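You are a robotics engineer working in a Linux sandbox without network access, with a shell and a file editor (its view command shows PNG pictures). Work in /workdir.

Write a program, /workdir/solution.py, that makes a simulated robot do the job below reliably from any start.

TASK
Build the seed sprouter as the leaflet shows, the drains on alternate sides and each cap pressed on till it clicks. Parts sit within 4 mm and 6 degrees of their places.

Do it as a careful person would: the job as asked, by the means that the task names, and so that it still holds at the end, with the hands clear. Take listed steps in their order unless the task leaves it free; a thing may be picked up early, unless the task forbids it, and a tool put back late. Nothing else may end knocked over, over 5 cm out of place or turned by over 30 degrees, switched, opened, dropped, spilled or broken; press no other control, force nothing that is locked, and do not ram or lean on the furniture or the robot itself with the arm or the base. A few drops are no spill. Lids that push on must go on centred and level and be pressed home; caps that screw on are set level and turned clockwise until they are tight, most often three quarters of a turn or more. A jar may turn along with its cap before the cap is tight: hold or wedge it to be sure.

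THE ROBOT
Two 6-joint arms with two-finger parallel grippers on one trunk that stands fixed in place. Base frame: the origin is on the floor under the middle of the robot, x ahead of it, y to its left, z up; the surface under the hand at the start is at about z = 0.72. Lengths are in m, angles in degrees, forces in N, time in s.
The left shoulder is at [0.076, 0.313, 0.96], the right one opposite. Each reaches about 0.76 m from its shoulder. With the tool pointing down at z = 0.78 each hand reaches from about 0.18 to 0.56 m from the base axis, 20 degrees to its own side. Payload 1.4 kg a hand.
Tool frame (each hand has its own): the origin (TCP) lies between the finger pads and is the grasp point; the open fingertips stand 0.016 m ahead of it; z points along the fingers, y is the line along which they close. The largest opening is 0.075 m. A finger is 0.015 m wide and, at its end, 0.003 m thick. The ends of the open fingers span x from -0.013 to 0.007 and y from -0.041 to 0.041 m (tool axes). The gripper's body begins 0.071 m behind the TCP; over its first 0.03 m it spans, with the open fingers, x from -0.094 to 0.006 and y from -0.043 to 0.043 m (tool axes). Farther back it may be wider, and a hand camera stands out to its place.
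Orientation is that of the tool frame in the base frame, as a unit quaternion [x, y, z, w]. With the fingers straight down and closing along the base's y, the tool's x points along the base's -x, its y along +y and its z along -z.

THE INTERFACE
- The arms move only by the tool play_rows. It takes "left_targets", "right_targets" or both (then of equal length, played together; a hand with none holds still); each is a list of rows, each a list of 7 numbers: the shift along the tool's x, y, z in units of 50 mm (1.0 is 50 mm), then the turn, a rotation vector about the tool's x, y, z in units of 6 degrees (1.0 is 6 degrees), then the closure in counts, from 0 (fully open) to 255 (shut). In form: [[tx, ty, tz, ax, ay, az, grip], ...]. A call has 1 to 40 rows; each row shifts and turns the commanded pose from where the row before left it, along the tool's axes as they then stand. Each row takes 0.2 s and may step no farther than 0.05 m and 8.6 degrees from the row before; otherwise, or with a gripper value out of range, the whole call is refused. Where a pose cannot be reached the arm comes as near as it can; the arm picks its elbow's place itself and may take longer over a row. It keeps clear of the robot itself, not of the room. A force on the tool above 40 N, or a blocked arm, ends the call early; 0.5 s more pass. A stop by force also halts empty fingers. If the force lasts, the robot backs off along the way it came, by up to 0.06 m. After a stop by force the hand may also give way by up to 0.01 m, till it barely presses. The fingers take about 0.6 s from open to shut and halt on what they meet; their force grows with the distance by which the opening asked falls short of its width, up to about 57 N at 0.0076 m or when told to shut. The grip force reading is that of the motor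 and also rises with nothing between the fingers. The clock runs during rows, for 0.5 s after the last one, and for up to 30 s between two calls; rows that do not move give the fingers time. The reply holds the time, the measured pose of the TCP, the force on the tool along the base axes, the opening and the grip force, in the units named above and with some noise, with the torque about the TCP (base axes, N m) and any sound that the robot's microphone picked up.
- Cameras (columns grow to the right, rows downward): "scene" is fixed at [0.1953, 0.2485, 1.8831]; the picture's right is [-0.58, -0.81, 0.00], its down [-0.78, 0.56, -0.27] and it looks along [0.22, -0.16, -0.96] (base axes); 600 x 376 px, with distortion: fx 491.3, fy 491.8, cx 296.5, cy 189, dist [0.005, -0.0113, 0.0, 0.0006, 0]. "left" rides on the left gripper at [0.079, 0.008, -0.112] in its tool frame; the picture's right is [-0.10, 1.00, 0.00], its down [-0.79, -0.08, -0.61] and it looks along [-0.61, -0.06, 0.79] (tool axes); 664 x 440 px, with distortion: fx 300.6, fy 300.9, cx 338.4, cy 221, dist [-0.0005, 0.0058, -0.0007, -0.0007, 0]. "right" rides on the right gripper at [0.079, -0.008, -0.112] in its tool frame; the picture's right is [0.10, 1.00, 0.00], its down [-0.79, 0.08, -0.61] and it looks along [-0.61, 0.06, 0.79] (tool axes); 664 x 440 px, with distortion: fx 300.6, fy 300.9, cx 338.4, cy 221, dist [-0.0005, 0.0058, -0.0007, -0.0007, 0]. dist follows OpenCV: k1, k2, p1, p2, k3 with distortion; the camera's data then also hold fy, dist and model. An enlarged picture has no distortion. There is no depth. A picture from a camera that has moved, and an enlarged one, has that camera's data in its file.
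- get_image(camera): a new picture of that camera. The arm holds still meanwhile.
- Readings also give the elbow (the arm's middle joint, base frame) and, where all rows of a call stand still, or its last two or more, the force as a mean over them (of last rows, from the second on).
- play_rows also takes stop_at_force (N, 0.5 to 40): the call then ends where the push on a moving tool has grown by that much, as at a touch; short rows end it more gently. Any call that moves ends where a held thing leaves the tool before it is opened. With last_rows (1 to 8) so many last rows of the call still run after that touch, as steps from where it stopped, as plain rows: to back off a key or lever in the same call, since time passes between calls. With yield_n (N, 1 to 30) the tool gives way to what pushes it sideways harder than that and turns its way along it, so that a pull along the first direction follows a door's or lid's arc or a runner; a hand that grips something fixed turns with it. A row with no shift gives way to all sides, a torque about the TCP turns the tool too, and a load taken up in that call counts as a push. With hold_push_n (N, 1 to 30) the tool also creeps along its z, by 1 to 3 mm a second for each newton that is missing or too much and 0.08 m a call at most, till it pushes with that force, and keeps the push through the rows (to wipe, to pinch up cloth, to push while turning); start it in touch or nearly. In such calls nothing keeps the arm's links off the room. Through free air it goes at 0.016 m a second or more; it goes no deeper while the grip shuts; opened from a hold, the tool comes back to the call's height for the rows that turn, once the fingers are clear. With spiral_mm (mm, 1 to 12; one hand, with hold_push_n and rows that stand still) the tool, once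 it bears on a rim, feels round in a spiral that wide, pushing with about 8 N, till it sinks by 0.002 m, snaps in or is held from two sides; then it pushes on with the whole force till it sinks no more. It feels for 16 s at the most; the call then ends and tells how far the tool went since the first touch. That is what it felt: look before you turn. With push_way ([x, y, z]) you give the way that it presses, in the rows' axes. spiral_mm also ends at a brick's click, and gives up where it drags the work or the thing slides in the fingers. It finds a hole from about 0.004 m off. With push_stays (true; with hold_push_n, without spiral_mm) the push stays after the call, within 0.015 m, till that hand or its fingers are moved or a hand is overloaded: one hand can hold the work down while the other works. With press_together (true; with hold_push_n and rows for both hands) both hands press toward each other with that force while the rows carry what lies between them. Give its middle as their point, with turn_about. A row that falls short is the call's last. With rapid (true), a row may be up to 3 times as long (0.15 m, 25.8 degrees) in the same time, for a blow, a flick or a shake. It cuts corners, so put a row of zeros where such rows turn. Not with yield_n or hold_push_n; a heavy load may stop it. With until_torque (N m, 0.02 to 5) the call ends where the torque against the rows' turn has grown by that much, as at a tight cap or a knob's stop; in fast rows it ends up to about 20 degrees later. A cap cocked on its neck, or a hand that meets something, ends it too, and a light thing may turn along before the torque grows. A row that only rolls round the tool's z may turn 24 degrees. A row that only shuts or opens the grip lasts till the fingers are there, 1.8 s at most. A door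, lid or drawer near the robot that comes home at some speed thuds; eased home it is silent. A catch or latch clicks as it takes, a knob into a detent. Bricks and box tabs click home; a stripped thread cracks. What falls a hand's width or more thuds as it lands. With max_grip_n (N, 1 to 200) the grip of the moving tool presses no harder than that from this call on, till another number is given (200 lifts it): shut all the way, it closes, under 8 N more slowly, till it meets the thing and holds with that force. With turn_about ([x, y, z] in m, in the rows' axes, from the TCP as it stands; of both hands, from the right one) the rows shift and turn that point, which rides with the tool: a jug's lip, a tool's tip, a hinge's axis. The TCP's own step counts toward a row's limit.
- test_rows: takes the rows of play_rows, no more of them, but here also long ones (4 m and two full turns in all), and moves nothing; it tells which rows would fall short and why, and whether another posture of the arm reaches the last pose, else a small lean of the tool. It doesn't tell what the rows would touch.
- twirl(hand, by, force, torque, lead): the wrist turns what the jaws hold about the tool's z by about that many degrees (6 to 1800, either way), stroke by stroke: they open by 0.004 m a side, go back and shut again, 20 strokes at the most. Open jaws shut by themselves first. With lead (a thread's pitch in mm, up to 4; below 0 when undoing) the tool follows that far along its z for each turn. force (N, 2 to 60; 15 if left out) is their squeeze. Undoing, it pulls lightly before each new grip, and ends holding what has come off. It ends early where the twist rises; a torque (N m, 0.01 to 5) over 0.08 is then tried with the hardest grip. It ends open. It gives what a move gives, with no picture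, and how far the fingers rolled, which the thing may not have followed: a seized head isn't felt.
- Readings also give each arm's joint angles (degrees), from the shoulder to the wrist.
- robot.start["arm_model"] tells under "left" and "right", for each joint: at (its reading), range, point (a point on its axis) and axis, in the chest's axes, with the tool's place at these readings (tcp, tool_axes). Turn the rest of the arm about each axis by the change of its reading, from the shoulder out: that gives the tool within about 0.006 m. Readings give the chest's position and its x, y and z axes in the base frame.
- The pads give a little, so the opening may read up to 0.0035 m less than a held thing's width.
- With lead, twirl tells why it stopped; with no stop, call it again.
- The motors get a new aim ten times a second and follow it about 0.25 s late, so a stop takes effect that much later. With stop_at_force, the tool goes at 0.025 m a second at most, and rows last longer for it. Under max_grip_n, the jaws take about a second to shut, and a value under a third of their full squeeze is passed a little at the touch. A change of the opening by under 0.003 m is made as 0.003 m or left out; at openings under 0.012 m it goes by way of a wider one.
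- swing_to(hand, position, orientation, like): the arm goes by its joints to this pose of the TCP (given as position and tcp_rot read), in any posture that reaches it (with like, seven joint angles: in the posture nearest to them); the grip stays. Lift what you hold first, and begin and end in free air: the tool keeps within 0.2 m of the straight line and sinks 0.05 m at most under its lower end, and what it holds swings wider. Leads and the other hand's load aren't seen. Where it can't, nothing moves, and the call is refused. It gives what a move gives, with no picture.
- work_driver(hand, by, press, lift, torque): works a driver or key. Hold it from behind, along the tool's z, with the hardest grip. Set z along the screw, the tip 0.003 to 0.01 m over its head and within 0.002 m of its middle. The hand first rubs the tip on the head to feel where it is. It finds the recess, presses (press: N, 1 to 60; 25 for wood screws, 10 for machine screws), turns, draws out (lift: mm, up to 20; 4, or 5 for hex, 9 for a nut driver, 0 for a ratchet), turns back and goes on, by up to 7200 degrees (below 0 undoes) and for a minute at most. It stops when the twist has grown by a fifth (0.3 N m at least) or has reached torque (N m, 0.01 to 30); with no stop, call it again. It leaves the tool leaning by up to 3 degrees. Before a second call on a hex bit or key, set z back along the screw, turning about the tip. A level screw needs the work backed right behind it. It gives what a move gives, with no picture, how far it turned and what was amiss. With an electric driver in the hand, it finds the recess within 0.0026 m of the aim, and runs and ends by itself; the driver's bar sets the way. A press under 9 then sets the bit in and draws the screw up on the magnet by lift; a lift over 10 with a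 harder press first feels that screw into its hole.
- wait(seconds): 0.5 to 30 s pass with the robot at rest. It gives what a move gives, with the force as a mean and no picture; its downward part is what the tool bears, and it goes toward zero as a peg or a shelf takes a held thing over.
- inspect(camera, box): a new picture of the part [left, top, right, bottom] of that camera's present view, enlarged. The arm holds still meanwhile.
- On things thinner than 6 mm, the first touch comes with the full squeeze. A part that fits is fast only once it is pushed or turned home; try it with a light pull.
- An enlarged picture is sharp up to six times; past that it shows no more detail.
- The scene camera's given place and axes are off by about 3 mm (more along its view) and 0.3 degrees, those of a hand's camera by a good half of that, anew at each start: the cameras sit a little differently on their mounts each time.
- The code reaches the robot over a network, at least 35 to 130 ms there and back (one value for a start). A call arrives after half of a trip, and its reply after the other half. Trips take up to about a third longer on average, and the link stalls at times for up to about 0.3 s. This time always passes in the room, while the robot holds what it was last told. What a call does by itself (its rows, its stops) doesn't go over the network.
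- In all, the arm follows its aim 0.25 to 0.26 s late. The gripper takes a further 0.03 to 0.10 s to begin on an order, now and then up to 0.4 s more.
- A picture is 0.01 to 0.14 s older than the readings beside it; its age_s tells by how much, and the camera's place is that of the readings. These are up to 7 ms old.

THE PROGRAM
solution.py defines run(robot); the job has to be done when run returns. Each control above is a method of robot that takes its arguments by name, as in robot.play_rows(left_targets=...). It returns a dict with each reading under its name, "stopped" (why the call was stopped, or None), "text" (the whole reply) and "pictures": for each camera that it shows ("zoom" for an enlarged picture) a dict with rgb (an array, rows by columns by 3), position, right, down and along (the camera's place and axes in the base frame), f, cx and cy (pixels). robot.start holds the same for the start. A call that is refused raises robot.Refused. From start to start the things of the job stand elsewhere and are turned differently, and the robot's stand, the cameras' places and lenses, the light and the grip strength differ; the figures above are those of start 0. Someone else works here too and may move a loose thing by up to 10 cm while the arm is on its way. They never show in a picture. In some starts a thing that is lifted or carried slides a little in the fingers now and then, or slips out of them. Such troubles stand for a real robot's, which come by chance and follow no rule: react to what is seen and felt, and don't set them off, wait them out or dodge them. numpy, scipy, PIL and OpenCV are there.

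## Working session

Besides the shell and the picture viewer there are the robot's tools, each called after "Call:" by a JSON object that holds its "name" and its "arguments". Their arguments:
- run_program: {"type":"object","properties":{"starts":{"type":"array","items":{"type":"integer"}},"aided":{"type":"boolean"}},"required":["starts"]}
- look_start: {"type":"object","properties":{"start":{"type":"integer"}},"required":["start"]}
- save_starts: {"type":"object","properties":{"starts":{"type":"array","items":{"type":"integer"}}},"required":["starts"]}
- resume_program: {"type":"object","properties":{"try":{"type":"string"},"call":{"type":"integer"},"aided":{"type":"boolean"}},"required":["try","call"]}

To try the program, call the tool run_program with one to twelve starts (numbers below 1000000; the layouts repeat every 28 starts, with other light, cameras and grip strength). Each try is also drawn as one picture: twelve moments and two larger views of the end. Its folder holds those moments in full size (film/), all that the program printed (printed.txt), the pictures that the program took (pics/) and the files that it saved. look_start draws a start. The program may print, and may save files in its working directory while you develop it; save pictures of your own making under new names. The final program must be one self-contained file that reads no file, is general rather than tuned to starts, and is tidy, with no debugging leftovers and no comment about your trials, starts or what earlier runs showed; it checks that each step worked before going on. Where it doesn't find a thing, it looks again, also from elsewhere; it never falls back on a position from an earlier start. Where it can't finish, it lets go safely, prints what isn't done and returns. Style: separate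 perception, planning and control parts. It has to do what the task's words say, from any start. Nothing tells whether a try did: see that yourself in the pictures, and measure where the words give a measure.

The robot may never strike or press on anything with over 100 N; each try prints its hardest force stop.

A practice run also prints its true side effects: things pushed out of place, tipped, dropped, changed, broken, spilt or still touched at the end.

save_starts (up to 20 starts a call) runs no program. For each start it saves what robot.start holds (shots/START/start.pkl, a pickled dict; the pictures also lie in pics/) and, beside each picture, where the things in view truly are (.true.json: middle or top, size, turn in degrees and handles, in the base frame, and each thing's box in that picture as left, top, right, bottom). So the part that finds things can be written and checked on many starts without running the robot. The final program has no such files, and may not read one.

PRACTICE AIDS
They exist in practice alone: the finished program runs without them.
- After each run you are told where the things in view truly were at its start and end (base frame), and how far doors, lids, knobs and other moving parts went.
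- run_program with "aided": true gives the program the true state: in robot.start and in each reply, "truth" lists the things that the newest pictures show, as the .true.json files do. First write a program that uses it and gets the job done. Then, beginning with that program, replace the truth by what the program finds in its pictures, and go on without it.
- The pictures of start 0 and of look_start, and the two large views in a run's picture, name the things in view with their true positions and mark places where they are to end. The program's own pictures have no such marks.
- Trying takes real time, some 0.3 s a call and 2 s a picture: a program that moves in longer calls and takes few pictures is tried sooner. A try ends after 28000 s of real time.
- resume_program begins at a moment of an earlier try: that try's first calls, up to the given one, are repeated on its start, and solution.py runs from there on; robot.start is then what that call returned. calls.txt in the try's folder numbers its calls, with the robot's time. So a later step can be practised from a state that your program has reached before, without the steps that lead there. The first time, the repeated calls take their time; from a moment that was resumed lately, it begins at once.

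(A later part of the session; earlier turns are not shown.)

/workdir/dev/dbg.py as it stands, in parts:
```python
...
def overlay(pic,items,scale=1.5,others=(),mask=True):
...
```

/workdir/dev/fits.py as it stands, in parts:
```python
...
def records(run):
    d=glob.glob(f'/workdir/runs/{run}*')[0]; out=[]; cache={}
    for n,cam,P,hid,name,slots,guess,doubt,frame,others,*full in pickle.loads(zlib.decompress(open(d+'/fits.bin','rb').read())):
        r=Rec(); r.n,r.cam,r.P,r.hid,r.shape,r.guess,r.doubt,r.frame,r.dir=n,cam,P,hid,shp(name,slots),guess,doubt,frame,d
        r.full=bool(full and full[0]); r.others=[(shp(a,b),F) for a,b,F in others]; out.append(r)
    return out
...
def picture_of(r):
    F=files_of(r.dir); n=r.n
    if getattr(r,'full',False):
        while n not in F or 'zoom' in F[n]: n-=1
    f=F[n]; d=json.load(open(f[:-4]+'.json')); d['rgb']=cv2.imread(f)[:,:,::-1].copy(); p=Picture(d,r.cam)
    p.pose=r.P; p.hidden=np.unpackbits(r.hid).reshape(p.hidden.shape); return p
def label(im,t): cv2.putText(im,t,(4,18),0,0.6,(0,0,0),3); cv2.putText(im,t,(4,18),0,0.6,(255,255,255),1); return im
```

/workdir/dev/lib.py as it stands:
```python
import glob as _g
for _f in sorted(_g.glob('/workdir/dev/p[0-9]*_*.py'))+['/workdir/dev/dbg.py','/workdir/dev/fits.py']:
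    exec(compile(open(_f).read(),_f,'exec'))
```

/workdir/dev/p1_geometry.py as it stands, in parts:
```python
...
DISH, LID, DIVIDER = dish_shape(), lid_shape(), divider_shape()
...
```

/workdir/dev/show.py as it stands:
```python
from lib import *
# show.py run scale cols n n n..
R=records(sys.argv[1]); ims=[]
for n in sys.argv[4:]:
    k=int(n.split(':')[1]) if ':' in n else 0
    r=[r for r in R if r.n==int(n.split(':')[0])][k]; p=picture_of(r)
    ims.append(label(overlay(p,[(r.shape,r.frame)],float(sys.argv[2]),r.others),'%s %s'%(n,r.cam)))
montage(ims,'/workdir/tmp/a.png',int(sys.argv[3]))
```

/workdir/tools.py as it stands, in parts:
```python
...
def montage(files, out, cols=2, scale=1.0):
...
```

```bash
cd /workdir; cat > tr.sh <<'P'
#!/bin/bash
# tr.sh run [from to]: trace; without a range only the headlines
f=$(ls -d /workdir/runs/$1*|head -1)/trace.txt
if [ -z "$2" ]; then grep -E "TAKE|DONE|MISHAP|PRESSED|lowered|END|jaws|Error|TEXT|lookout none|SURVEY|Trace" $f | cut -c1-170
else awk -v a=$2 -v b=$3 '$1>=a && $1<=b' $f | sed 's/  */ /g' | cut -c1-190; fi
P
chmod +x tr.sh; ./tr.sh 011_start0
```

```text
  62   49.0 SURVEY missing [] errors ['[-6.6 -3.6 -3.4|-1.0 2.3 0.6]', '[-13.5 -0.6 -3.4|-1.0 4.3 -1.2]']
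  62   49.0 TAKE seed tray (460,273,-0.0 y-12.0 t0.0) left lean 0 cost 1.3 
  74   64.9   jaws left 0.4
  94   87.2   lowered [-1.4 -0.9 -0.9|-0.3 0.2 -0.3] lag 4.9
 101   92.4 DONE seed tray rel [-0.3 -0.5 0.4|0.2 0.1 -0.1] at (412,47,39.4 y-90.5 t0.2)
 101   92.4 TAKE divider (398,-304,-0.0 y70.5 t0.0) right lean 10 cost 1.4 
 157  159.6   lowered [0.1 -1.5 -0.3|0.0 0.1 -0.1] lag 4.4
 166  164.1 DONE divider rel [-0.5 0.0 -0.2|-1.5 0.0 -0.0] at (410,48,50.1 y89.5 t1.4)
 166  164.1 TAKE siphon cap (482,436,-0.0 y0.0 t0.0) left lean 0 cost 1.6 
 203  213.3   lowered [-0.1 0.9 0.5|-0.1 -0.0 0.0] lag 3.5
 207  215.6    TEXT heard: snap
 207  215.6   PRESSED clicked True lag 9.3 F [ 0.6 -2.9 18. ]
 214  220.1 DONE siphon cap rel [0.0 -0.3 0.3|-0.8 0.1 -0.0] at (410,14,50.9 y-107.6 t0.8)
 214  220.1 TAKE seed tray (255,522,0.0 y139.9 t0.0) left lean 10 cost 1.2 
 225  240.1   jaws left -0.1
 244  263.9   lowered [-0.5 -0.2 -1.1|-0.0 -0.0 -0.0] lag 5.4
 252  268.7 DONE seed tray rel [0.5 -0.5 0.2|-0.1 -0.1 0.0] at (411,46,74.9 y89.6 t0.2)
 252  268.7 TAKE divider (396,-304,-0.0 y70.5 t0.0) right lean 20 cost 1.5 
 297  323.4   lowered [0.1 0.1 -0.6|0.1 -0.1 -0.3] lag 3.6
 305  327.0 DONE divider rel [0.9 0.2 -0.4|-1.1 0.1 0.0] at (412,47,85.2 y89.6 t1.3)
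 305  327.0 TAKE siphon cap (295,183,0.0 y0.0 t0.0) left lean 0 cost 1.5 
 334  365.8   lowered [-0.1 0.0 0.2|0.0 -0.3 -0.0] lag 4.3
 337  367.2    TEXT heard: snap
 337  367.2   PRESSED clicked True lag 7.0 F [ 3.8 -3.5 14.2]
 344  371.6 DONE siphon cap rel [-0.1 -0.3 1.4|-1.6 -0.2 -0.0] at (411,79,87.0 y-62.1 t1.6)
 344  371.6 TAKE seed tray (598,544,-0.0 y58.4 t0.0) left lean 20 cost 2.0 
 355  390.4   jaws left 0.1
 382  422.7   lowered [-0.0 0.0 -2.4|-0.1 -0.5 -0.3] lag 5.0
 389  426.9 DONE seed tray rel [-0.1 0.2 -0.2|0.1 0.2 -0.3] at (411,47,109.5 y-90.7 t0.4)
 389  426.9 TAKE divider (395,-304,-0.0 y70.5 t0.1) right lean 20 cost 1.7 
 445  495.8   lowered [0.3 0.3 0.1|-0.0 -0.2 -0.1] lag 3.2
 453  499.4 DONE divider rel [0.8 -0.1 -0.4|-1.5 -0.0 0.0] at (412,47,120.1 y89.4 t1.5)
 453  499.4 TAKE siphon cap (548,145,-0.0 y0.0 t0.0) left lean 20 cost 2.2 
 485  539.4   lowered [0.4 0.9 -0.2|-0.1 -0.2 -0.0] lag 4.6
 487  540.6    TEXT heard: snap
 487  540.6   PRESSED clicked True lag 6.8 F [-1.4  1.  14.7]
 494  545.0 DONE siphon cap rel [0.0 -0.0 0.4|-0.0 -0.2 -0.0] at (410,14,121.1 y-31.0 t0.2)
 494  545.0 TAKE water tray (377,-119,0.1 y-80.3 t0.0) right lean 0 cost 5.1 RELAY
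 505  568.5   jaws right 0.7
 510  578.2   lowered [0.1 -0.4 -0.8|-0.2 0.2 0.0] lag 3.6
 513  581.6 TAKE water tray (321,-139,0.0 y0.2 t0.0) left lean 20 cost 1.4 
 524  601.1   jaws left -0.0
 537  622.5   lowered [-0.8 -0.5 0.3|-0.3 -0.4 0.2] lag 2.8
 543  625.6 DONE water tray rel [-0.7 0.0 -0.0|-0.0 0.0 0.3] at (410,47,144.5 y89.6 t0.4)
 543  625.6 TAKE siphon cap (546,50,0.0 y-0.0 t0.0) left lean 30 cost 3.5 
 578  672.6   lowered [0.4 -3.6 6.8|-1.4 -0.3 0.0] lag 7.8
 581  674.4 MISHAP the siphon cap does not go in
 600  695.4   lowered [1.0 -2.3 -0.2|-1.1 -0.1 -0.0] lag 3.7
 604  697.7    TEXT heard: snap
 604  697.7   PRESSED clicked True lag 9.0 F [-1.3  5.2 18.2]
 611  702.3 DONE siphon cap rel [0.2 -0.3 0.2|-0.7 -0.2 0.0] at (413,76,155.4 y2.6 t0.8)
 611  702.3 TAKE lid (573,-200,0.0 y2.0 t0.0) right lean 30 cost 3.0 
 655  758.8   lowered [-0.0 0.1 -1.2|0.3 -0.4 -0.1] lag 4.8
 664  763.2 DONE lid rel [1.5 1.3 -0.0|-0.0 0.1 0.0] at (414,45,179.4 y-0.7 t0.5)
 664  763.2 TAKE vent cap (589,265,-0.0 y-0.0 t0.0) left lean 20 cost 2.8 
 668  772.2 MISHAP the vent cap is not where it was
 680  779.0 TAKE vent cap (537,266,-0.0 y-0.0 t0.0) left lean 20 cost 2.8 
 708  812.7    TEXT heard: snap
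 708  812.7   lowered [-0.2 0.6 -0.7|-0.4 -0.6 -0.0] lag 4.8
 710  812.7   PRESSED clicked True lag 4.8 F [ 0.4 -1.2 11.9]
 717  817.5 DONE vent cap rel [0.0 0.0 1.1|-0.3 -0.2 -0.0] at (414,45,210.7 y-30.9 t0.5)
 719  824.1 END cpu 86
```

View /workdir/runs/011_start0/film.png

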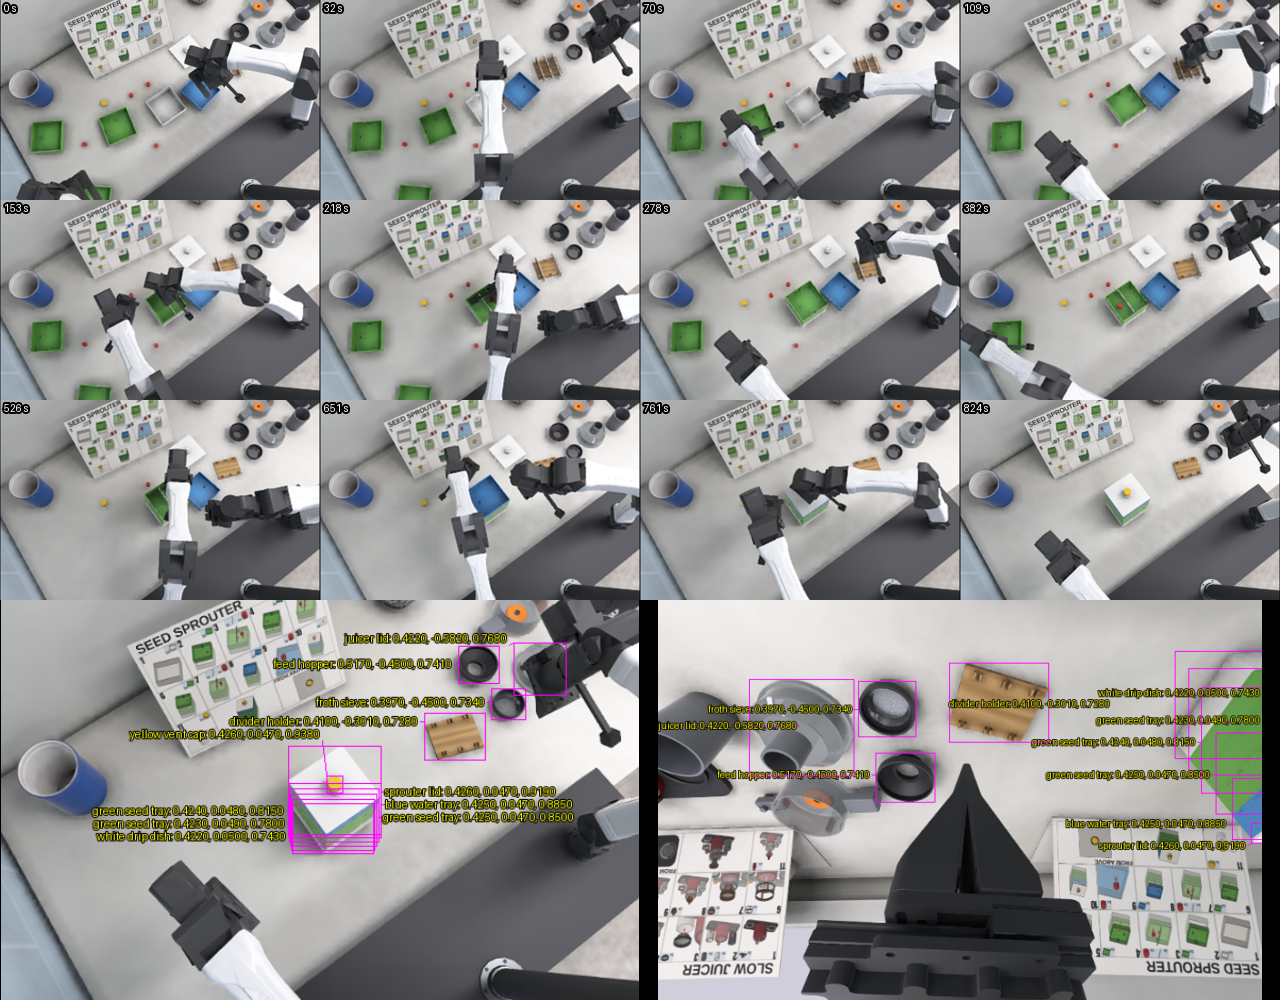

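```bash
cd /workdir && for s in 1 2 3; do ./tr.sh 011_start$s | grep -v "TAKE\|jaws\|TEXT" | tail -22; echo; done
```

```text
 462  481.6   PRESSED clicked True lag 5.9 F [-3.1  3.1 17.4]
 469  485.9 DONE siphon cap rel [0.2 -0.1 0.2|-0.3 0.0 -0.0] at (425,12,120.2 y-31.2 t0.7)
 486  523.3   lowered [-0.6 -0.8 -0.6|-0.1 0.2 0.1] lag 5.3
 528  579.4   lowered [-0.6 0.0 -0.7|-0.4 -0.1 0.1] lag 5.1
 537  583.6 DONE water tray rel [0.6 -1.7 0.3|-0.0 0.1 0.2] at (426,43,143.9 y89.2 t0.4)
 572  630.3   lowered [2.6 2.3 7.7|0.3 -1.7 0.0] lag 7.4
 575  632.0 MISHAP the siphon cap does not go in
 590  644.4   lowered [6.1 0.2 7.9|0.5 -2.1 0.0] lag 7.5
 593  646.1 MISHAP the siphon cap does not go in
 613  663.5   lowered [5.6 1.6 7.1|-0.1 -1.9 0.0] lag 6.9
 616  665.2 MISHAP the siphon cap does not go in
 636  683.0   lowered [3.1 0.7 6.9|0.5 -1.3 0.0] lag 6.8
 639  684.8 MISHAP the siphon cap does not go in
 663  705.9   lowered [3.4 2.3 7.0|0.7 -1.9 0.0] lag 7.1
 666  707.6 MISHAP the siphon cap does not go in
 694  733.0   lowered [4.8 -0.1 8.1|0.0 -1.4 0.0] lag 7.0
 697  734.7 MISHAP the siphon cap does not go in
 724  757.7   lowered [10.9 -0.8 7.9|0.3 -3.6 0.0] lag 14.4
 727  759.4 MISHAP the siphon cap does not go in
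 745  773.6   lowered [4.4 0.1 7.0|-0.2 -1.6 0.0] lag 6.7
 748  775.3 MISHAP the siphon cap does not go in
 749  777.3 END cpu 88

 310  306.0 DONE divider rel [-1.9 -0.8 -0.6|-2.7 -0.2 0.0] at (415,3,85.4 y90.4 t2.8)
 344  349.2   lowered [-0.3 -0.0 0.2|-0.1 0.0 0.0] lag 3.5
 347  350.4   PRESSED clicked True lag 5.9 F [ 0.5 -2.  13.9]
 354  355.0 DONE siphon cap rel [0.3 0.2 0.1|0.3 -0.3 0.0] at (417,37,86.1 y-72.6 t0.2)
 379  393.5   lowered [0.8 -0.2 -0.8|-0.3 -0.2 0.1] lag 2.6
 385  396.6 DONE seed tray rel [0.2 0.1 0.1|0.1 -0.0 0.1] at (417,4,110.2 y-89.6 t0.2)
 431  453.0   lowered [0.1 1.0 8.8|0.5 -0.0 -0.2] lag 8.2
 434  455.0 MISHAP the divider does not go in
 461  479.8   lowered [-0.4 -0.1 16.7|0.2 -0.4 -0.2] lag 7.8
 464  481.6 MISHAP the divider does not go in
 498  512.6   lowered [0.2 -0.7 16.1|0.0 -0.4 -0.0] lag 7.7
 501  514.4 MISHAP the divider does not go in
 537  547.9 MISHAP the divider does not line up
 570  577.4   lowered [-0.5 0.6 17.2|0.3 -0.5 0.1] lag 7.7
 573  579.3 MISHAP the divider does not go in
 598  601.5   lowered [-0.4 -0.2 17.3|0.0 -0.2 -0.3] lag 8.0
 601  603.6 MISHAP the divider does not go in
 639  638.8   lowered [-0.4 -0.2 15.4|-0.1 0.2 -0.2] lag 6.9
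 642  640.7 MISHAP the divider does not go in
 664  661.0   lowered [0.3 -0.2 17.1|-0.2 -0.0 0.1] lag 7.9
 667  662.9 MISHAP the divider does not go in
 667  662.9 END cpu 68

 334  379.1   lowered [10.3 11.2 9.6|2.7 -2.4 0.2] lag 8.8
 371  423.9   lowered [0.2 -0.5 -1.4|-0.1 0.1 0.1] lag 5.6
 379  428.2 DONE seed tray rel [0.3 -0.6 -0.4|0.1 0.2 0.3] at (479,93,108.4 y-90.6 t0.4)
 412  472.1   lowered [0.4 0.2 -0.4|-0.1 0.0 0.1] lag 2.5
 420  475.6 DONE divider rel [1.5 -0.2 -0.7|-2.0 0.0 -0.1] at (480,93,119.1 y89.2 t1.9)
 447  513.3   lowered [0.5 -0.4 0.6|-0.2 -0.4 -0.0] lag 5.1
 449  514.5   PRESSED clicked True lag 8.0 F [-3.9  1.1 15.6]
 456  518.9 DONE siphon cap rel [0.2 -0.2 0.3|-0.3 -0.1 -0.0] at (478,60,120.2 y-46.3 t0.3)
 472  551.7   lowered [-0.4 0.6 -1.2|0.0 -0.1 0.0] lag 4.8
 517  608.9   lowered [-0.1 -0.2 -0.4|-0.1 -0.2 0.0] lag 5.5
 524  613.5 DONE water tray rel [0.9 -0.0 0.6|-0.1 0.0 0.0] at (479,93,144.5 y89.2 t0.3)
 555  659.3   lowered [2.7 0.8 0.0|0.4 -1.1 0.0] lag 5.3
 561  663.5   PRESSED clicked True lag 20.7 F [-6.1  0.6 18.6]
 568  667.7 MISHAP the siphon cap does not sit right
 572  676.0 MISHAP the siphon cap is not where it was
 614  708.5 MISHAP no siphon cap within reach
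 656  741.0 MISHAP no siphon cap within reach
 698  773.7 MISHAP no siphon cap within reach
 740  805.6 MISHAP no siphon cap within reach
 782  837.8 MISHAP no siphon cap within reach
 824  870.2 MISHAP no siphon cap within reach
 824  870.2 END cpu 92
```

```bash
cd /workdir && ./tr.sh 011_start1 537 593
```

```text
 537 583.6 fit l x1.7 water tray n160 m0.89 0.38 r0.77 [0.7 -1.1 -0.2|0.5 0.3 -0.0] sd [1.5 1.4 2.4|0.7 0.9 0.7]
 537 583.6 fit l x1.7 water tray n160 m0.89 0.40 r0.77 [0.7 -1.1 -0.2|0.5 0.3 0.0] sd [3.2 3.1 3.7|2.9 3.0 2.9]
 537 583.6 DONE water tray rel [0.6 -1.7 0.3|-0.0 0.1 0.2] at (426,43,143.9 y89.2 t0.4)
 537 583.6 TAKE siphon cap (662,486,-0.0 y0.0 t0.0) left lean 45 cost 4.8 
 538 590.6 play r 18 d=358.0 g255 z=274.4 F [2.4, 0.5, 1.3] o=0.0 
 539 591.8 play l 2 d=0.0 g139 z=221.8 F [3.2, -1.6, -0.1] o=34.3 
 540 596.6 play l 20 d=458.4 g139 z=90.0 F [-6.2, -1.6, 0.8] o=34.3 
 541 596.6 fit l x4.1 siphon cap n86 m0.88 0.00 r0.00 [-0.1 2.2 -2.0|0.7 0.2 0.2] sd [3.8 3.7 3.1|1.0 1.0 28.3]
 541 596.6 fit l x4.1 siphon cap n87 m0.87 0.00 r0.00 [-0.1 2.3 -2.0|0.7 0.2 -0.1] sd [5.7 5.6 3.1|1.0 1.0 28.4]
 542 598.9 play l 8 d=42.8 g139 z=49.7 F [-0.6, 0.1, 1.6] o=34.3 
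 543 598.9 fit l x4.1 siphon cap n86 m0.87 0.00 r0.00 [0.4 0.4 -0.8|0.2 0.0 0.3] sd [2.1 1.9 1.9|0.9 0.9 27.9]
 543 598.9 fit l x4.1 siphon cap n86 m0.87 0.00 r0.00 [0.4 0.4 -0.8|0.1 -0.0 0.3] sd [4.7 4.6 1.9|0.9 0.9 28.1]
 544 601.0 play l 7 d=33.2 g139 z=15.3 F [-3.6, -1.6, 2.7] o=34.3 
 545 601.0 fit l x4.2 siphon cap n86 m0.86 0.00 r0.00 [1.1 -2.2 -0.7|0.3 -0.2 -0.5] sd [1.8 1.6 1.5|0.8 0.9 27.9]
 545 601.0 fit l x4.2 siphon cap n86 m0.87 0.00 r0.00 [1.2 -2.2 -0.7|0.3 -0.3 0.8] sd [4.6 4.5 1.5|0.8 0.9 28.1]
 546 602.9 play l 6 d=3.4 g139 z=17.2 F [0.1, 0.2, 0.7] o=34.3 
 547 602.9 fit l x4.3 siphon cap n86 m0.89 0.00 r0.00 [0.4 -0.3 0.3|0.2 -0.2 0.9] sd [1.4 1.0 0.9|0.7 0.8 27.8]
 547 602.9 fit l x4.3 siphon cap n86 m0.90 0.00 r0.00 [0.5 -0.3 0.3|0.2 -0.2 1.1] sd [4.5 4.4 0.9|0.7 0.8 27.9]
 548 604.2 play l 2 d=0.0 g255 z=17.2 F [-4.4, 0.0, 1.3] o=17.5 
 549 606.4 play l 8 d=70.0 g255 z=82.5 F [-1.8, -0.3, -1.6] o=17.5 
 550 606.4 fit l x4.2 siphon cap n53 m0.56 0.00 r0.00 [-0.3 0.8 -0.4|0.0 0.1 -0.1] sd [2.4 3.2 1.5|1.6 1.6 27.7]
 550 606.4 fit l x4.2 siphon cap n55 m0.85 0.00 r0.00 [7.3 5.0 -4.2|-2.3 5.4 -10.7] sd [4.4 3.9 4.5|4.0 6.3 27.8]
 550 606.4 held off plan [-2.2 -0.2 8.2|4.5 5.9 5.2]
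 550 606.4 INSTALL siphon cap on (426,43,144.0 y89.2 t0.4)
 550 606.4 lookout [ 4. -280. 196.]
 551 610.7 play r 15 d=324.2 g255 z=300.0 F [-1.3, 0.1, -0.5] o=0.0 
 552 610.7 fit r x2.5 water tray n176 m0.92 0.83 r0.77 [0.1 1.6 -1.0|0.3 -0.2 0.2] sd [4.8 4.3 4.1|1.1 1.1 1.1]
 553 615.9 play l 21 d=504.7 g255 z=233.5 F [-1.1, -0.9, 2.6] o=17.5 
 554 615.9 fit l x4.6 siphon cap n57 m0.82 0.00 r0.00 [1.6 0.6 -0.3|0.5 0.3 -4.2] sd [2.1 0.9 0.6|1.8 2.0 20.2]
 554 615.9 fit l x4.6 siphon cap n57 m0.82 0.00 r0.00 [1.9 0.7 -0.4|0.6 0.3 -4.1] sd [4.5 1.9 4.3|3.3 6.9 20.2]
 554 615.9 bring to 55.0 from [2.3 -1.2 54.7|0.7 0.7 -0.0]
 555 615.9 fit l x1.3 water tray n167 m0.82 0.76 r0.78 [2.7 3.2 -1.1|0.5 -0.1 0.3] sd [3.7 3.7 3.3|1.1 1.2 1.1]
 555 615.9 fit l x1.3 water tray n167 m0.82 0.76 r0.78 [2.7 3.2 -1.1|0.5 -0.1 0.3] sd [5.6 5.6 3.3|1.1 1.2 3.0]
 556 615.9 fit r x6.0 siphon cap n52 m0.05 0.00 r0.00 [-0.3 -0.1 0.0|-0.1 0.0 0.5] sd [1.8 1.1 0.8|1.4 1.5 18.0]
 556 615.9 fit r x6.0 siphon cap n35 m0.26 0.00 r0.00 [-6.4 -2.0 4.4|-0.6 1.7 -0.1] sd [4.3 2.0 4.3|3.0 6.8 18.0]
 556 615.9 bring to 26.0 from [-0.0 -3.9 55.5|0.2 0.8 -0.0]
 557 618.4 play l 7 d=29.8 g255 z=204.9 F [0.3, -0.4, 0.5] o=17.5 
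 558 618.4 fit l x1.3 water tray n151 m0.78 0.84 r0.40 [-0.1 -0.5 -0.4|0.2 0.0 0.1] sd [1.8 1.8 1.7|0.7 0.6 0.7]
 558 618.4 fit l x1.3 water tray n151 m0.78 0.84 r0.40 [-0.1 -0.5 -0.4|0.2 0.0 0.1] sd [4.6 4.6 1.7|0.7 0.6 2.9]
 559 618.4 fit r x6.0 siphon cap n52 m0.05 0.00 r0.00 [0.8 0.2 -0.1|0.1 -0.2 -0.2] sd [1.8 1.1 1.0|1.5 1.5 18.0]
 559 618.4 fit r x6.0 siphon cap n29 m0.26 0.00 r0.00 [-6.3 -2.1 4.1|0.2 -0.7 0.8] sd [4.3 2.1 4.4|3.3 6.7 18.0]
 559 618.4 bring to 16.0 from [0.6 0.3 27.0|-0.2 -0.0 -0.0]
 560 620.4 play l 5 d=11.0 g255 z=193.7 F [0.8, -0.7, 1.2] o=17.5 
 561 622.1 play l 6 d=0.6 g255 z=195.7 F [-0.6, -0.3, 1.9] o=17.5 
 562 622.1 fit l x1.3 water tray n146 m0.72 0.62 r0.00 [-0.5 -0.1 -0.1|-0.1 0.1 -0.1] sd [1.3 1.2 1.1|0.5 0.5 0.6]
 562 622.1 fit l x1.3 water tray n146 m0.73 0.60 r0.00 [-0.5 -0.1 -0.1|-0.1 0.1 -0.1] sd [4.4 4.4 1.2|0.5 0.5 2.9]
 563 622.1 fit r x6.0 siphon cap n51 m0.03 0.00 r0.00 [-0.0 0.1 0.2|-0.0 -0.0 0.4] sd [1.9 1.3 1.1|1.6 1.5 18.0]
 563 622.1 fit r x6.0 siphon cap n26 m0.24 0.00 r0.00 [-6.1 -2.0 4.4|0.5 -1.7 0.7] sd [4.4 2.2 4.4|3.3 6.7 18.0]
 563 622.1 bring to 16.0 from [1.3 0.5 18.1|-0.0 -0.4 0.0]
 564 624.2 play l 6 d=2.3 g255 z=193.8 F [-0.6, -0.1, 0.5] o=17.5 
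 565 626.0 play l 6 d=0.8 g255 z=194.4 F [-0.6, 0.4, 0.4] o=17.5 
 566 626.0 fit l x1.3 water tray n145 m0.68 0.55 r0.00 [-0.0 -0.2 -0.0|-0.1 0.1 -0.1] sd [1.1 1.0 0.9|0.4 0.4 0.6]
 566 626.0 fit l x1.3 water tray n145 m0.70 0.57 r0.00 [0.3 -0.0 -0.1|0.1 0.0 0.7] sd [4.4 4.4 0.9|0.4 0.4 2.9]
 567 626.0 fit r x6.0 siphon cap n49 m0.09 0.00 r0.00 [-1.4 -0.0 0.6|-0.2 0.3 1.1] sd [2.0 1.3 1.2|1.5 1.5 18.0]
 567 626.0 fit r x6.0 siphon cap n27 m0.21 0.00 r0.00 [-5.8 -1.8 4.1|0.2 -0.4 0.2] sd [4.4 2.2 4.4|3.3 6.7 18.0]
 567 626.0 bring to 16.0 from [1.4 -0.6 16.4|0.0 -0.2 0.0]
 568 628.1 play l 6 d=1.5 g255 z=193.9 F [0.0, 0.0, 2.5] o=17.5 
 569 628.1 fit l x1.3 water tray n146 m0.68 0.71 r0.00 [-0.4 0.1 -0.2|-0.0 0.0 -0.2] sd [0.9 0.8 0.7|0.4 0.3 0.5]
 569 628.1 fit l x1.3 water tray n149 m0.65 0.80 r0.00 [-0.3 -0.5 -0.2|0.3 -0.1 0.0] sd [4.3 4.3 0.7|0.4 0.4 2.9]
 570 628.1 fit r x6.0 siphon cap n50 m0.07 0.00 r0.00 [-0.3 0.3 0.6|-0.1 0.0 0.9] sd [2.0 1.3 1.2|1.5 1.5 18.0]
 570 628.1 fit r x6.0 siphon cap n23 m0.25 0.00 r0.00 [-6.1 -1.9 4.1|1.0 -2.6 0.5] sd [4.4 2.2 4.4|3.3 6.7 18.0]
 570 628.1 LOWER from [0.3 0.1 16.0|-0.2 -0.2 0.0]
 571 629.3 play l 2 d=8.0 g255 z=186.2 F [-1.4, -0.1, 2.9] o=17.5 
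 572 630.3 play l 2 d=8.0 g255 z=185.4 F [-3.8, -0.2, 8.6] o=17.5 
 572 630.3 lowered [2.6 2.3 7.7|0.3 -1.7 0.0] lag 7.4
 573 630.3 fit r x6.0 siphon cap n51 m0.04 0.00 r0.00 [0.2 0.2 0.1|0.0 -0.0 0.0] sd [2.3 1.8 1.7|1.8 1.5 18.0]
 573 630.3 fit r x6.0 siphon cap n51 m0.19 0.00 r0.00 [-6.5 -1.4 5.8|2.8 -6.5 1.1] sd [4.5 2.6 4.6|3.5 6.7 18.0]
 574 630.3 fit l x1.3 water tray n140 m0.79 0.95 r0.00 [2.2 0.1 -0.9|0.2 0.8 0.4] sd [1.4 1.4 1.3|0.5 0.5 0.6]
 574 630.3 fit l x1.3 water tray n140 m0.79 0.96 r0.00 [2.2 0.1 -0.9|0.2 0.8 0.5] sd [4.5 4.5 1.3|0.5 0.5 2.9]
 575 632.0 play l 4 d=23.4 g255 z=199.1 F [0.3, -0.9, -2.0] o=17.5 
 575 632.0 MISHAP the siphon cap does not go in
 576 633.9 play l 7 d=55.0 g255 z=253.6 F [0.5, 0.1, -1.6] o=17.5 
 576 633.9 INSTALL siphon cap on (427,43,143.6 y89.2 t0.4)
 576 633.9 lookout [ 4. -280. 196.]
 577 633.9 fit r x2.6 water tray n176 m0.92 0.80 r0.77 [-1.4 -0.1 -0.0|0.0 0.0 -0.1] sd [1.1 1.1 1.0|0.4 0.4 0.4]
 578 636.0 play l 4 d=21.8 g255 z=232.2 F [2.5, -4.3, 0.7] o=17.5 
 579 636.0 fit l x4.6 siphon cap n56 m0.82 0.00 r0.00 [1.9 0.1 -0.4|-0.1 -0.7 1.1] sd [1.7 0.5 0.5|1.4 1.4 18.0]
 579 636.0 fit l x4.6 siphon cap n57 m0.81 0.00 r0.00 [2.9 0.2 -0.6|-0.2 -1.1 1.2] sd [4.5 1.1 4.3|2.0 7.1 18.0]
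 579 636.0 bring to 55.0 from [-0.2 -0.1 55.1|0.3 0.1 0.0]
 580 636.0 fit l x1.4 water tray n176 m0.81 0.65 r0.74 [-0.5 2.4 -0.4|0.0 -0.4 0.2] sd [3.3 3.2 2.9|1.0 1.0 1.0]
 580 636.0 fit l x1.4 water tray n176 m0.80 0.66 r0.74 [-0.5 2.4 -0.4|-0.0 -0.4 0.2] sd [5.4 5.3 2.9|1.0 1.0 3.0]
 581 636.0 fit r x6.0 siphon cap n56 m0.04 0.00 r0.00 [-0.2 0.1 0.2|-0.0 0.1 0.3] sd [1.6 0.8 0.8|1.2 1.3 17.4]
 581 636.0 fit r x6.0 siphon cap n47 m0.06 0.00 r0.00 [-3.5 -0.3 4.4|0.3 -3.2 -0.0] sd [4.5 1.2 4.3|1.8 7.1 17.4]
 581 636.0 bring to 26.0 from [0.7 -2.3 55.5|0.2 0.5 0.0]
 582 638.5 play l 7 d=29.9 g255 z=204.9 F [-1.3, 0.0, 1.6] o=17.5 
 583 638.5 fit l x1.4 water tray n160 m0.76 0.88 r0.28 [-0.8 -0.1 -1.0|0.1 0.1 0.1] sd [2.0 1.9 1.8|0.7 0.7 0.7]
 583 638.5 fit l x1.4 water tray n160 m0.76 0.88 r0.26 [-0.8 -0.1 -1.0|0.1 0.1 0.1] sd [4.7 4.7 1.8|0.7 0.7 2.9]
 584 638.5 fit r x6.0 siphon cap n54 m0.03 0.00 r0.00 [0.2 -0.0 -0.1|0.0 -0.1 -0.2] sd [1.6 0.8 0.8|1.3 1.3 17.4]
 584 638.5 fit r x6.0 siphon cap n41 m0.07 0.00 r0.00 [-6.0 -0.5 4.8|0.1 -1.8 0.0] sd [4.5 1.2 4.3|1.9 7.1 17.4]
 584 638.5 bring to 16.0 from [1.3 0.4 28.3|-0.3 -0.1 0.0]
 585 640.4 play l 5 d=12.3 g255 z=191.6 F [-0.7, -1.3, 1.4] o=17.5 
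 586 642.1 play l 6 d=1.0 g255 z=191.5 F [-1.0, 0.9, 1.5] o=17.5 
 587 642.1 fit l x1.4 water tray n152 m0.59 0.71 r0.00 [-0.1 -0.9 -0.2|-0.5 0.1 -0.3] sd [1.4 1.4 1.3|0.5 0.5 0.6]
 587 642.1 fit l x1.4 water tray n151 m0.59 0.83 r0.00 [-0.2 -1.0 -0.2|-0.5 0.1 -0.6] sd [4.5 4.5 1.3|0.5 0.5 2.9]
 588 642.1 fit r x6.0 siphon cap n52 m0.03 0.00 r0.00 [-0.5 -0.1 0.0|-0.0 0.1 0.2] sd [1.7 0.9 0.8|1.2 1.3 17.4]
 588 642.1 fit r x6.0 siphon cap n38 m0.04 0.00 r0.00 [-1.9 0.1 5.7|0.0 -0.9 0.1] sd [4.5 1.3 4.3|1.8 7.1 17.4]
 588 642.1 LOWER from [0.2 -0.2 15.9|0.5 0.0 0.0]
 589 643.4 play l 2 d=8.0 g255 z=184.8 F [0.1, -0.5, 2.7] o=17.5 
 590 644.4 play l 2 d=8.0 g255 z=183.5 F [-4.4, -0.8, 10.0] o=17.5 
 590 644.4 lowered [6.1 0.2 7.9|0.5 -2.1 0.0] lag 7.5
 591 644.4 fit r x6.0 siphon cap n52 m0.02 0.00 r0.00 [-0.2 -0.1 -0.1|-0.0 0.0 0.0] sd [2.2 1.7 1.6|1.7 1.3 17.3]
 591 644.4 fit r x6.0 siphon cap n36 m0.09 0.00 r0.00 [-6.3 -0.0 6.0|0.2 -1.7 0.2] sd [4.8 1.9 4.5|2.2 7.1 17.4]
 592 644.4 fit l x1.4 water tray n139 m0.82 0.97 r0.00 [2.8 -0.5 -0.3|0.4 1.5 0.1] sd [1.6 1.5 1.5|0.6 0.6 0.7]
 592 644.4 fit l x1.4 water tray n139 m0.82 0.98 r0.00 [2.9 -0.5 -0.3|0.4 1.5 0.0] sd [4.5 4.5 1.5|0.6 0.6 2.9]
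 593 646.1 play l 4 d=23.5 g255 z=197.6 F [0.4, 0.0, -1.3] o=17.5 
 593 646.1 MISHAP the siphon cap does not go in
```

```bash
cd /workdir/dev && rm -f ../tmp/a.png && python3 show.py 011_start1 0.8 3 547 550:0 550:1 556:0 567:1 569
```

```text
(no output)
```

View /workdir/tmp/a.png

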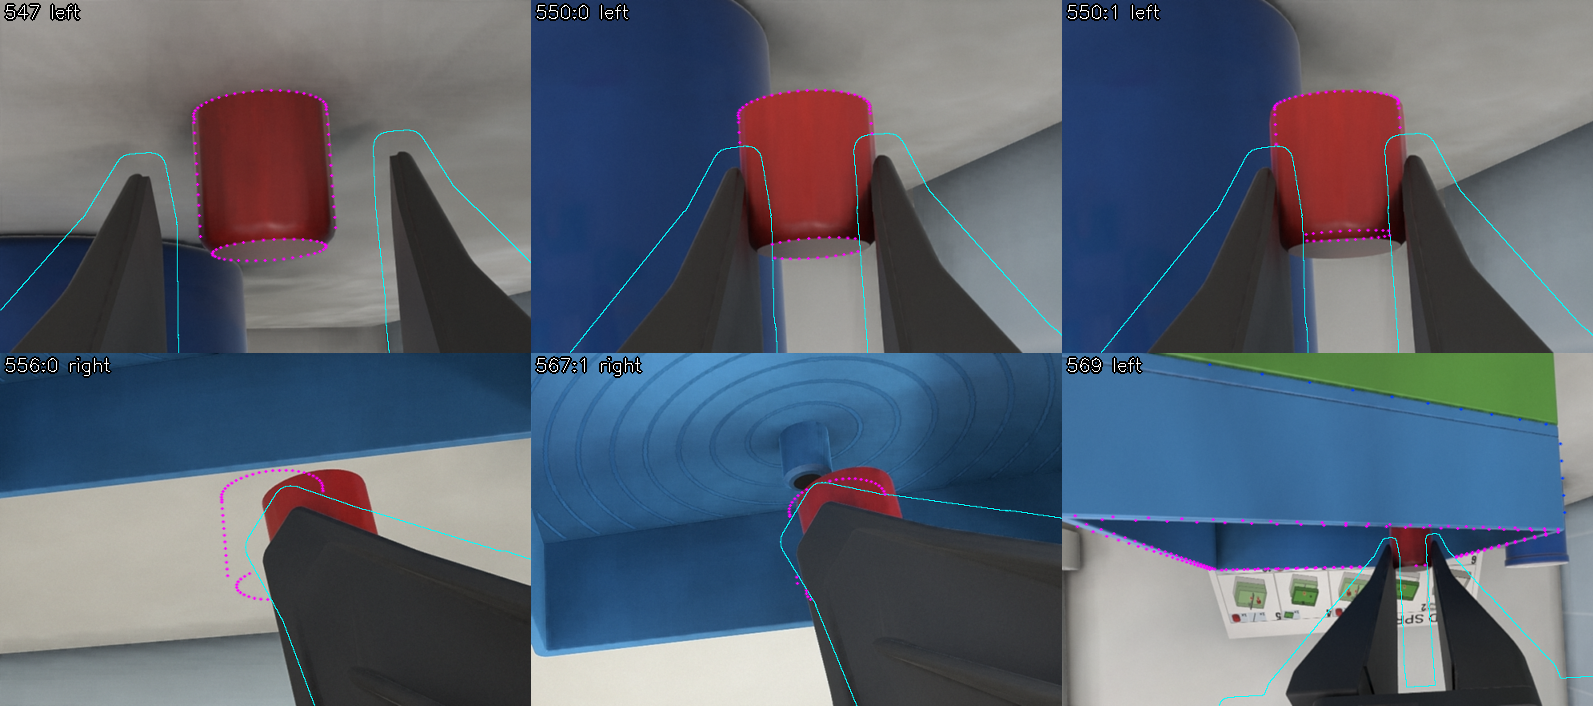

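```bash
cd /workdir && ./tr.sh 011_start2 385 464 | grep -v "play" | cut -c1-150; cd dev; rm -f ../tmp/a.png
```

```text
 385 396.6 fit l x1.8 seed tray n128 m0.91 0.36 r0.88 [0.1 -2.2 1.4|-0.4 -0.1 -0.3] sd [2.6 2.5 2.3|0.8 0.8 0.9]
 385 396.6 DONE seed tray rel [0.2 0.1 0.1|0.1 -0.0 0.1] at (417,4,110.2 y-89.6 t0.2)
 385 396.6 TAKE divider (505,-307,-0.1 y99.9 t0.0) right lean 20 cost 2.4 
 389 406.3 fit r x2.2 divider holder n142 m0.90 0.79 r0.00 [0.1 -3.1 -0.3|0.1 0.2 -0.2] sd [3.7 3.6 3.1|1.1 1.1 1.1]
 389 406.3 fit r x2.2 divider holder n142 m0.90 0.79 r0.00 [0.1 -3.1 -0.3|0.1 0.2 -0.2] sd [5.6 5.5 3.1|1.1 1.1 3.0]
 391 408.2 fit r x2.2 divider holder n144 m0.92 0.77 r0.00 [-0.5 -0.2 -0.2|-0.1 0.0 0.0] sd [1.0 0.9 1.0|0.5 0.5 0.4]
 393 410.3 fit r x1.8 divider holder n140 m0.90 0.77 r0.00 [-0.5 1.1 -0.1|-0.1 0.0 0.2] sd [1.8 1.8 1.7|0.6 0.7 0.6]
 393 410.3 fit r x1.8 divider holder n140 m0.90 0.77 r0.00 [-0.5 1.1 -0.1|-0.1 0.0 0.2] sd [4.6 4.6 1.7|0.6 0.7 2.9]
 396 414.2 fit r x1.7 divider holder n130 m0.91 0.81 r0.00 [-0.1 0.9 0.1|-0.0 0.0 0.2] sd [1.7 1.7 1.7|0.6 0.7 0.6]
 397 415.5 ADD divider (512,-347,7.9 y99.9 t0.0)
 398 417.6 held off plan [-1.2 0.2 0.2|-0.3 0.2 0.1]
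 398 417.6 INSTALL divider on (417,4,110.2 y-89.6 t0.2)
 398 417.6 lookout [-97. 262. 206.]
 401 422.9 fit l x2.9 seed tray n176 m0.92 0.66 r0.79 [-0.0 -0.3 -1.1|-0.1 0.2 -0.6] sd [5.4 4.6 4.3|1.1 1.1 1.1]
 402 427.0 bring to 60.0 from [-2.9 1.0 61.7|-0.3 0.6 0.5]
 403 427.0 fit r x1.8 seed tray n151 m0.94 0.25 r0.84 [0.6 1.9 -0.1|0.0 -0.1 -0.1] sd [3.7 3.7 3.1|1.1 1.1 1.1]
 404 427.0 fit l x4.0 divider n47 m0.85 0.80 r0.00 [0.8 -4.0 -1.0|-3.0 -0.8 1.3] sd [2.5 4.1 2.3|2.1 2.1 2.1]
 404 427.0 fit l x4.0 divider n47 m0.86 0.80 r0.00 [0.9 -4.4 -1.2|-3.0 -0.9 1.6] sd [4.9 4.2 4.8|2.3 7.4 2.3]
 404 427.0 bring to 45.0 from [-2.9 -2.9 60.2|-2.2 0.4 0.9]
 407 430.8 fit r x1.7 seed tray n153 m0.95 0.34 r0.85 [0.9 -0.4 0.5|0.0 0.0 -0.2] sd [1.8 1.8 1.7|0.7 0.6 0.6]
 408 430.8 fit l x4.2 divider n46 m0.83 0.88 r0.00 [0.3 -1.5 -0.5|-1.3 -0.7 1.1] sd [0.9 2.0 1.2|1.6 0.8 1.3]
 408 430.8 fit l x4.2 divider n46 m0.83 0.89 r0.00 [0.3 -1.6 -0.5|-1.4 -0.8 1.2] sd [4.3 2.1 4.4|1.9 7.1 1.6]
 408 430.8 bring to 35.0 from [1.3 -0.0 43.8|-0.7 -0.5 0.6]
 411 434.4 fit r x1.6 seed tray n150 m0.94 0.55 r0.84 [0.8 -0.8 0.7|0.0 -0.1 -0.1] sd [1.2 1.2 1.1|0.5 0.5 0.5]
 412 434.4 fit l x4.2 divider n46 m0.77 0.88 r0.00 [-0.0 -0.1 0.2|-1.4 -0.0 0.2] sd [0.8 1.7 1.1|1.3 0.7 1.1]
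 412 434.4 fit l x4.2 divider n46 m0.77 0.88 r0.00 [-0.0 -0.1 0.2|-1.6 -0.1 0.3] sd [4.3 1.8 4.4|1.7 7.1 1.5]
 412 434.4 bring to 35.0 from [-1.3 0.3 32.6|-0.4 0.4 0.1]
 415 438.1 fit r x1.6 seed tray n154 m0.94 0.47 r0.83 [-0.2 0.2 -0.7|-0.0 0.1 0.0] sd [0.9 0.9 0.9|0.4 0.4 0.4]
 416 438.1 fit l x4.2 divider n46 m0.79 0.87 r0.00 [0.4 -1.0 -0.3|-0.6 -0.4 0.7] sd [0.7 1.5 1.0|1.1 0.6 1.0]
 416 438.1 fit l x4.2 divider n46 m0.78 0.89 r0.00 [0.5 -1.0 -0.3|-0.7 -0.5 0.7] sd [4.3 1.7 4.4|1.5 7.1 1.4]
 416 438.1 bring to 35.0 from [1.1 0.2 36.1|-0.1 -0.3 0.1]
 419 442.4 fit r x1.6 seed tray n152 m0.95 0.49 r0.83 [0.0 -0.1 0.2|-0.0 -0.0 -0.0] sd [0.9 0.9 0.8|0.4 0.4 0.4]
 420 442.4 fit l x4.3 divider n47 m0.76 0.88 r0.00 [0.3 -0.7 -0.6|-0.5 -0.3 0.5] sd [0.7 1.4 1.0|1.0 0.6 0.9]
 420 442.4 fit l x4.3 divider n46 m0.79 0.89 r0.00 [0.4 -1.0 -0.8|-0.7 -0.4 0.7] sd [4.3 1.6 4.4|1.4 7.1 1.4]
 420 442.4 bring to 35.0 from [0.9 -0.5 35.1|0.0 -0.2 0.2]
 423 446.1 fit r x1.6 seed tray n153 m0.94 0.41 r0.81 [-0.3 0.3 -0.2|-0.0 0.0 -0.0] sd [0.9 0.9 0.9|0.4 0.4 0.4]
 424 446.1 fit l x4.2 divider n46 m0.79 0.86 r0.00 [0.5 -0.7 -0.3|-0.2 -0.3 0.5] sd [0.7 1.3 1.0|1.0 0.6 0.9]
 424 446.1 fit l x4.2 divider n46 m0.81 0.87 r0.00 [0.6 -0.9 -0.4|-0.4 -0.4 0.6] sd [4.3 1.5 4.3|1.4 7.1 1.4]
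 424 446.1 bring to 25.5 from [1.2 -0.2 35.7|-0.0 -0.0 0.2]
 427 449.8 fit r x1.5 seed tray n148 m0.94 0.57 r0.82 [0.3 0.1 0.3|-0.0 -0.1 0.0] sd [1.4 1.4 1.3|0.5 0.5 0.5]
 428 449.8 fit l x4.3 divider n46 m0.81 0.86 r0.00 [0.2 -0.0 0.1|-0.5 -0.0 0.1] sd [0.7 1.3 0.9|0.9 0.6 0.8]
 428 449.8 fit l x4.3 divider n46 m0.81 0.86 r0.00 [0.2 -0.0 0.2|-0.7 -0.1 0.2] sd [4.3 1.5 4.3|1.4 7.1 1.3]
 428 449.8 LOWER from [0.5 -0.3 24.6|-0.1 0.2 -0.2]
 431 453.0 lowered [0.1 1.0 8.8|0.5 -0.0 -0.2] lag 8.2
 432 453.0 fit l x4.3 divider n45 m0.20 0.27 r0.00 [1.0 0.4 -0.5|-0.2 -0.1 -0.1] sd [1.6 1.9 1.7|1.0 0.7 0.9]
 432 453.0 fit l x4.3 divider n43 m0.81 0.63 r0.00 [-4.1 -1.4 2.1|0.4 7.4 0.5] sd [4.5 2.0 4.6|1.4 7.1 1.4]
 433 453.0 fit r x1.4 seed tray n142 m0.94 0.74 r0.82 [-2.3 1.3 -1.9|-0.2 0.2 0.4] sd [1.4 1.4 1.4|0.6 0.5 0.5]
 434 455.0 MISHAP the divider does not go in
 435 457.0 INSTALL divider on (417,4,109.8 y-89.7 t0.3)
 435 457.0 lookout [-97. 262. 206.]
 437 459.4 fit l x2.7 seed tray n176 m0.88 0.61 r0.80 [-0.7 0.7 -0.5|0.1 0.1 -0.0] sd [3.5 2.9 2.9|0.8 0.8 0.8]
 437 459.4 fit l x2.7 seed tray n176 m0.88 0.61 r0.80 [-0.7 0.7 -0.5|0.1 0.0 -0.0] sd [5.5 5.1 2.9|0.8 0.8 2.9]
 438 460.7 bring to 60.0 from [-1.6 -0.9 56.8|-0.6 0.9 0.3]
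 439 460.7 fit r x1.7 seed tray n135 m0.95 0.07 r0.82 [-0.5 1.5 1.6|0.1 -0.1 -0.1] sd [3.3 3.3 2.9|1.0 1.0 1.0]
 440 460.7 fit l x4.3 divider n45 m0.86 0.81 r0.00 [2.2 -0.3 0.7|-0.1 0.5 -0.1] sd [1.6 1.7 1.5|1.2 0.9 1.2]
 440 460.7 fit l x4.3 divider n45 m0.86 0.81 r0.00 [2.2 -0.3 0.8|-0.2 0.5 -0.1] sd [4.5 1.8 4.5|1.6 7.1 1.6]
 440 460.7 bring to 45.0 from [0.9 -2.4 55.4|-0.7 1.3 0.4]
 443 464.4 fit r x1.6 seed tray n161 m0.94 0.50 r0.82 [0.7 -0.4 -0.9|-0.0 0.2 -0.1] sd [1.8 1.8 1.6|0.7 0.6 0.6]
 444 464.4 fit l x4.3 divider n46 m0.84 0.89 r0.00 [0.0 -0.0 0.1|-0.2 0.0 0.1] sd [1.0 1.5 1.2|1.1 0.7 1.0]
 444 464.4 fit l x4.3 divider n46 m0.84 0.89 r0.00 [0.0 -0.0 0.2|-0.2 0.0 0.1] sd [4.4 1.7 4.4|1.5 7.1 1.5]
 444 464.4 bring to 35.0 from [-0.5 1.2 47.7|0.2 -0.4 -0.1]
 447 468.0 fit r x1.5 seed tray n156 m0.95 0.66 r0.83 [-0.6 1.0 0.3|0.0 -0.0 0.1] sd [1.5 1.5 1.4|0.6 0.5 0.5]
 448 468.0 fit l x4.4 divider n47 m0.78 0.86 r0.00 [0.4 -0.4 -0.4|-0.3 -0.2 0.3] sd [0.8 1.4 1.0|1.0 0.6 0.9]
 448 468.0 fit l x4.4 divider n47 m0.79 0.87 r0.00 [0.5 -0.6 -0.5|-0.3 -0.3 0.4] sd [4.3 1.6 4.4|1.4 7.1 1.4]
 448 468.0 bring to 25.5 from [0.1 -0.3 34.0|-0.5 -0.0 0.1]
 451 471.6 fit r x1.4 seed tray n150 m0.94 0.68 r0.82 [0.4 -0.9 -0.1|-0.0 -0.0 -0.2] sd [1.2 1.2 1.2|0.5 0.5 0.5]
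 452 471.6 fit l x4.5 divider n47 m0.79 0.83 r0.00 [-0.2 0.3 0.1|-0.5 -0.0 0.1] sd [0.7 1.3 0.9|1.0 0.6 0.9]
 452 471.6 fit l x4.5 divider n47 m0.79 0.83 r0.00 [-0.2 0.2 0.1|-0.7 -0.1 0.2] sd [4.3 1.5 4.3|1.4 7.1 1.4]
 452 471.6 bring to 25.5 from [-0.4 1.0 23.4|-0.0 0.1 0.2]
 455 475.3 fit r x1.4 seed tray n151 m0.95 0.72 r0.83 [0.3 -0.3 -0.2|0.0 0.1 -0.1] sd [1.1 1.1 1.0|0.5 0.4 0.4]
 456 475.3 fit l x4.5 divider n47 m0.78 0.85 r0.00 [-0.1 0.1 0.1|-0.3 -0.0 0.1] sd [0.7 1.2 0.9|0.9 0.5 0.8]
 456 475.3 fit l x4.5 divider n47 m0.78 0.84 r0.00 [-0.1 0.1 0.1|-0.5 -0.1 0.2] sd [4.3 1.4 4.3|1.3 7.1 1.3]
 456 475.3 bring to 25.5 from [-0.6 0.4 24.6|-0.0 -0.0 0.2]
 458 477.4 fit r x1.4 seed tray n152 m0.93 0.73 r0.84 [0.1 -0.1 0.3|0.0 -0.0 -0.0] sd [0.7 0.7 0.6|0.4 0.3 0.3]
 459 477.4 fit l x4.5 divider n47 m0.78 0.83 r0.00 [0.1 0.0 -0.1|-0.5 -0.0 0.1] sd [0.6 1.2 0.9|0.8 0.5 0.8]
 459 477.4 fit l x4.5 divider n47 m0.77 0.83 r0.00 [0.1 -0.2 -0.2|-0.6 -0.1 0.2] sd [4.3 1.4 4.3|1.3 7.1 1.3]
 459 477.4 LOWER from [0.1 -0.1 24.9|0.1 -0.1 -0.1]
 461 479.8 lowered [-0.4 -0.1 16.7|0.2 -0.4 -0.2] lag 7.8
 462 479.8 fit l x4.6 divider n45 m0.77 0.83 r0.00 [1.2 -0.3 0.7|0.3 -0.3 0.2] sd [1.1 1.5 1.2|0.9 0.6 0.8]
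 462 479.8 fit l x4.6 divider n45 m0.76 0.81 r0.00 [1.1 -0.1 1.0|0.1 -0.2 0.2] sd [4.4 1.7 4.4|1.3 7.1 1.3]
 463 479.8 fit r x1.4 seed tray n148 m0.92 0.73 r0.82 [0.1 0.3 -1.2|-0.2 0.0 0.1] sd [0.6 0.9 0.7|0.4 0.4 0.4]
 464 481.6 MISHAP the divider does not go in
 464 481.6 INSTALL divider on (417,4,109.8 y-89.8 t0.2)
 464 481.6 lookout [-97. 262. 206.]
```

```bash
cd /workdir/dev && rm -f ../tmp/a.png && python3 - <<'P'
from lib import *
R=records('011_start2'); ims=[]
for n in (404,428,459):
    r=[r for r in R if r.n==n][0]; p=picture_of(r); ims.append(label(overlay(p,[(r.shape,r.frame)],1,r.others),str(n)))
for n in (427,433,458):
    r=[r for r in R if r.n==n][0]; p=picture_of(r); d=[o for o in r.others if o[0] is DIVIDER][-1]
    ims.append(label(overlay(p,[d],1,[]),str(n)))
montage(ims,'/workdir/tmp/a.png',3)
P
```

```text
(no output)
```

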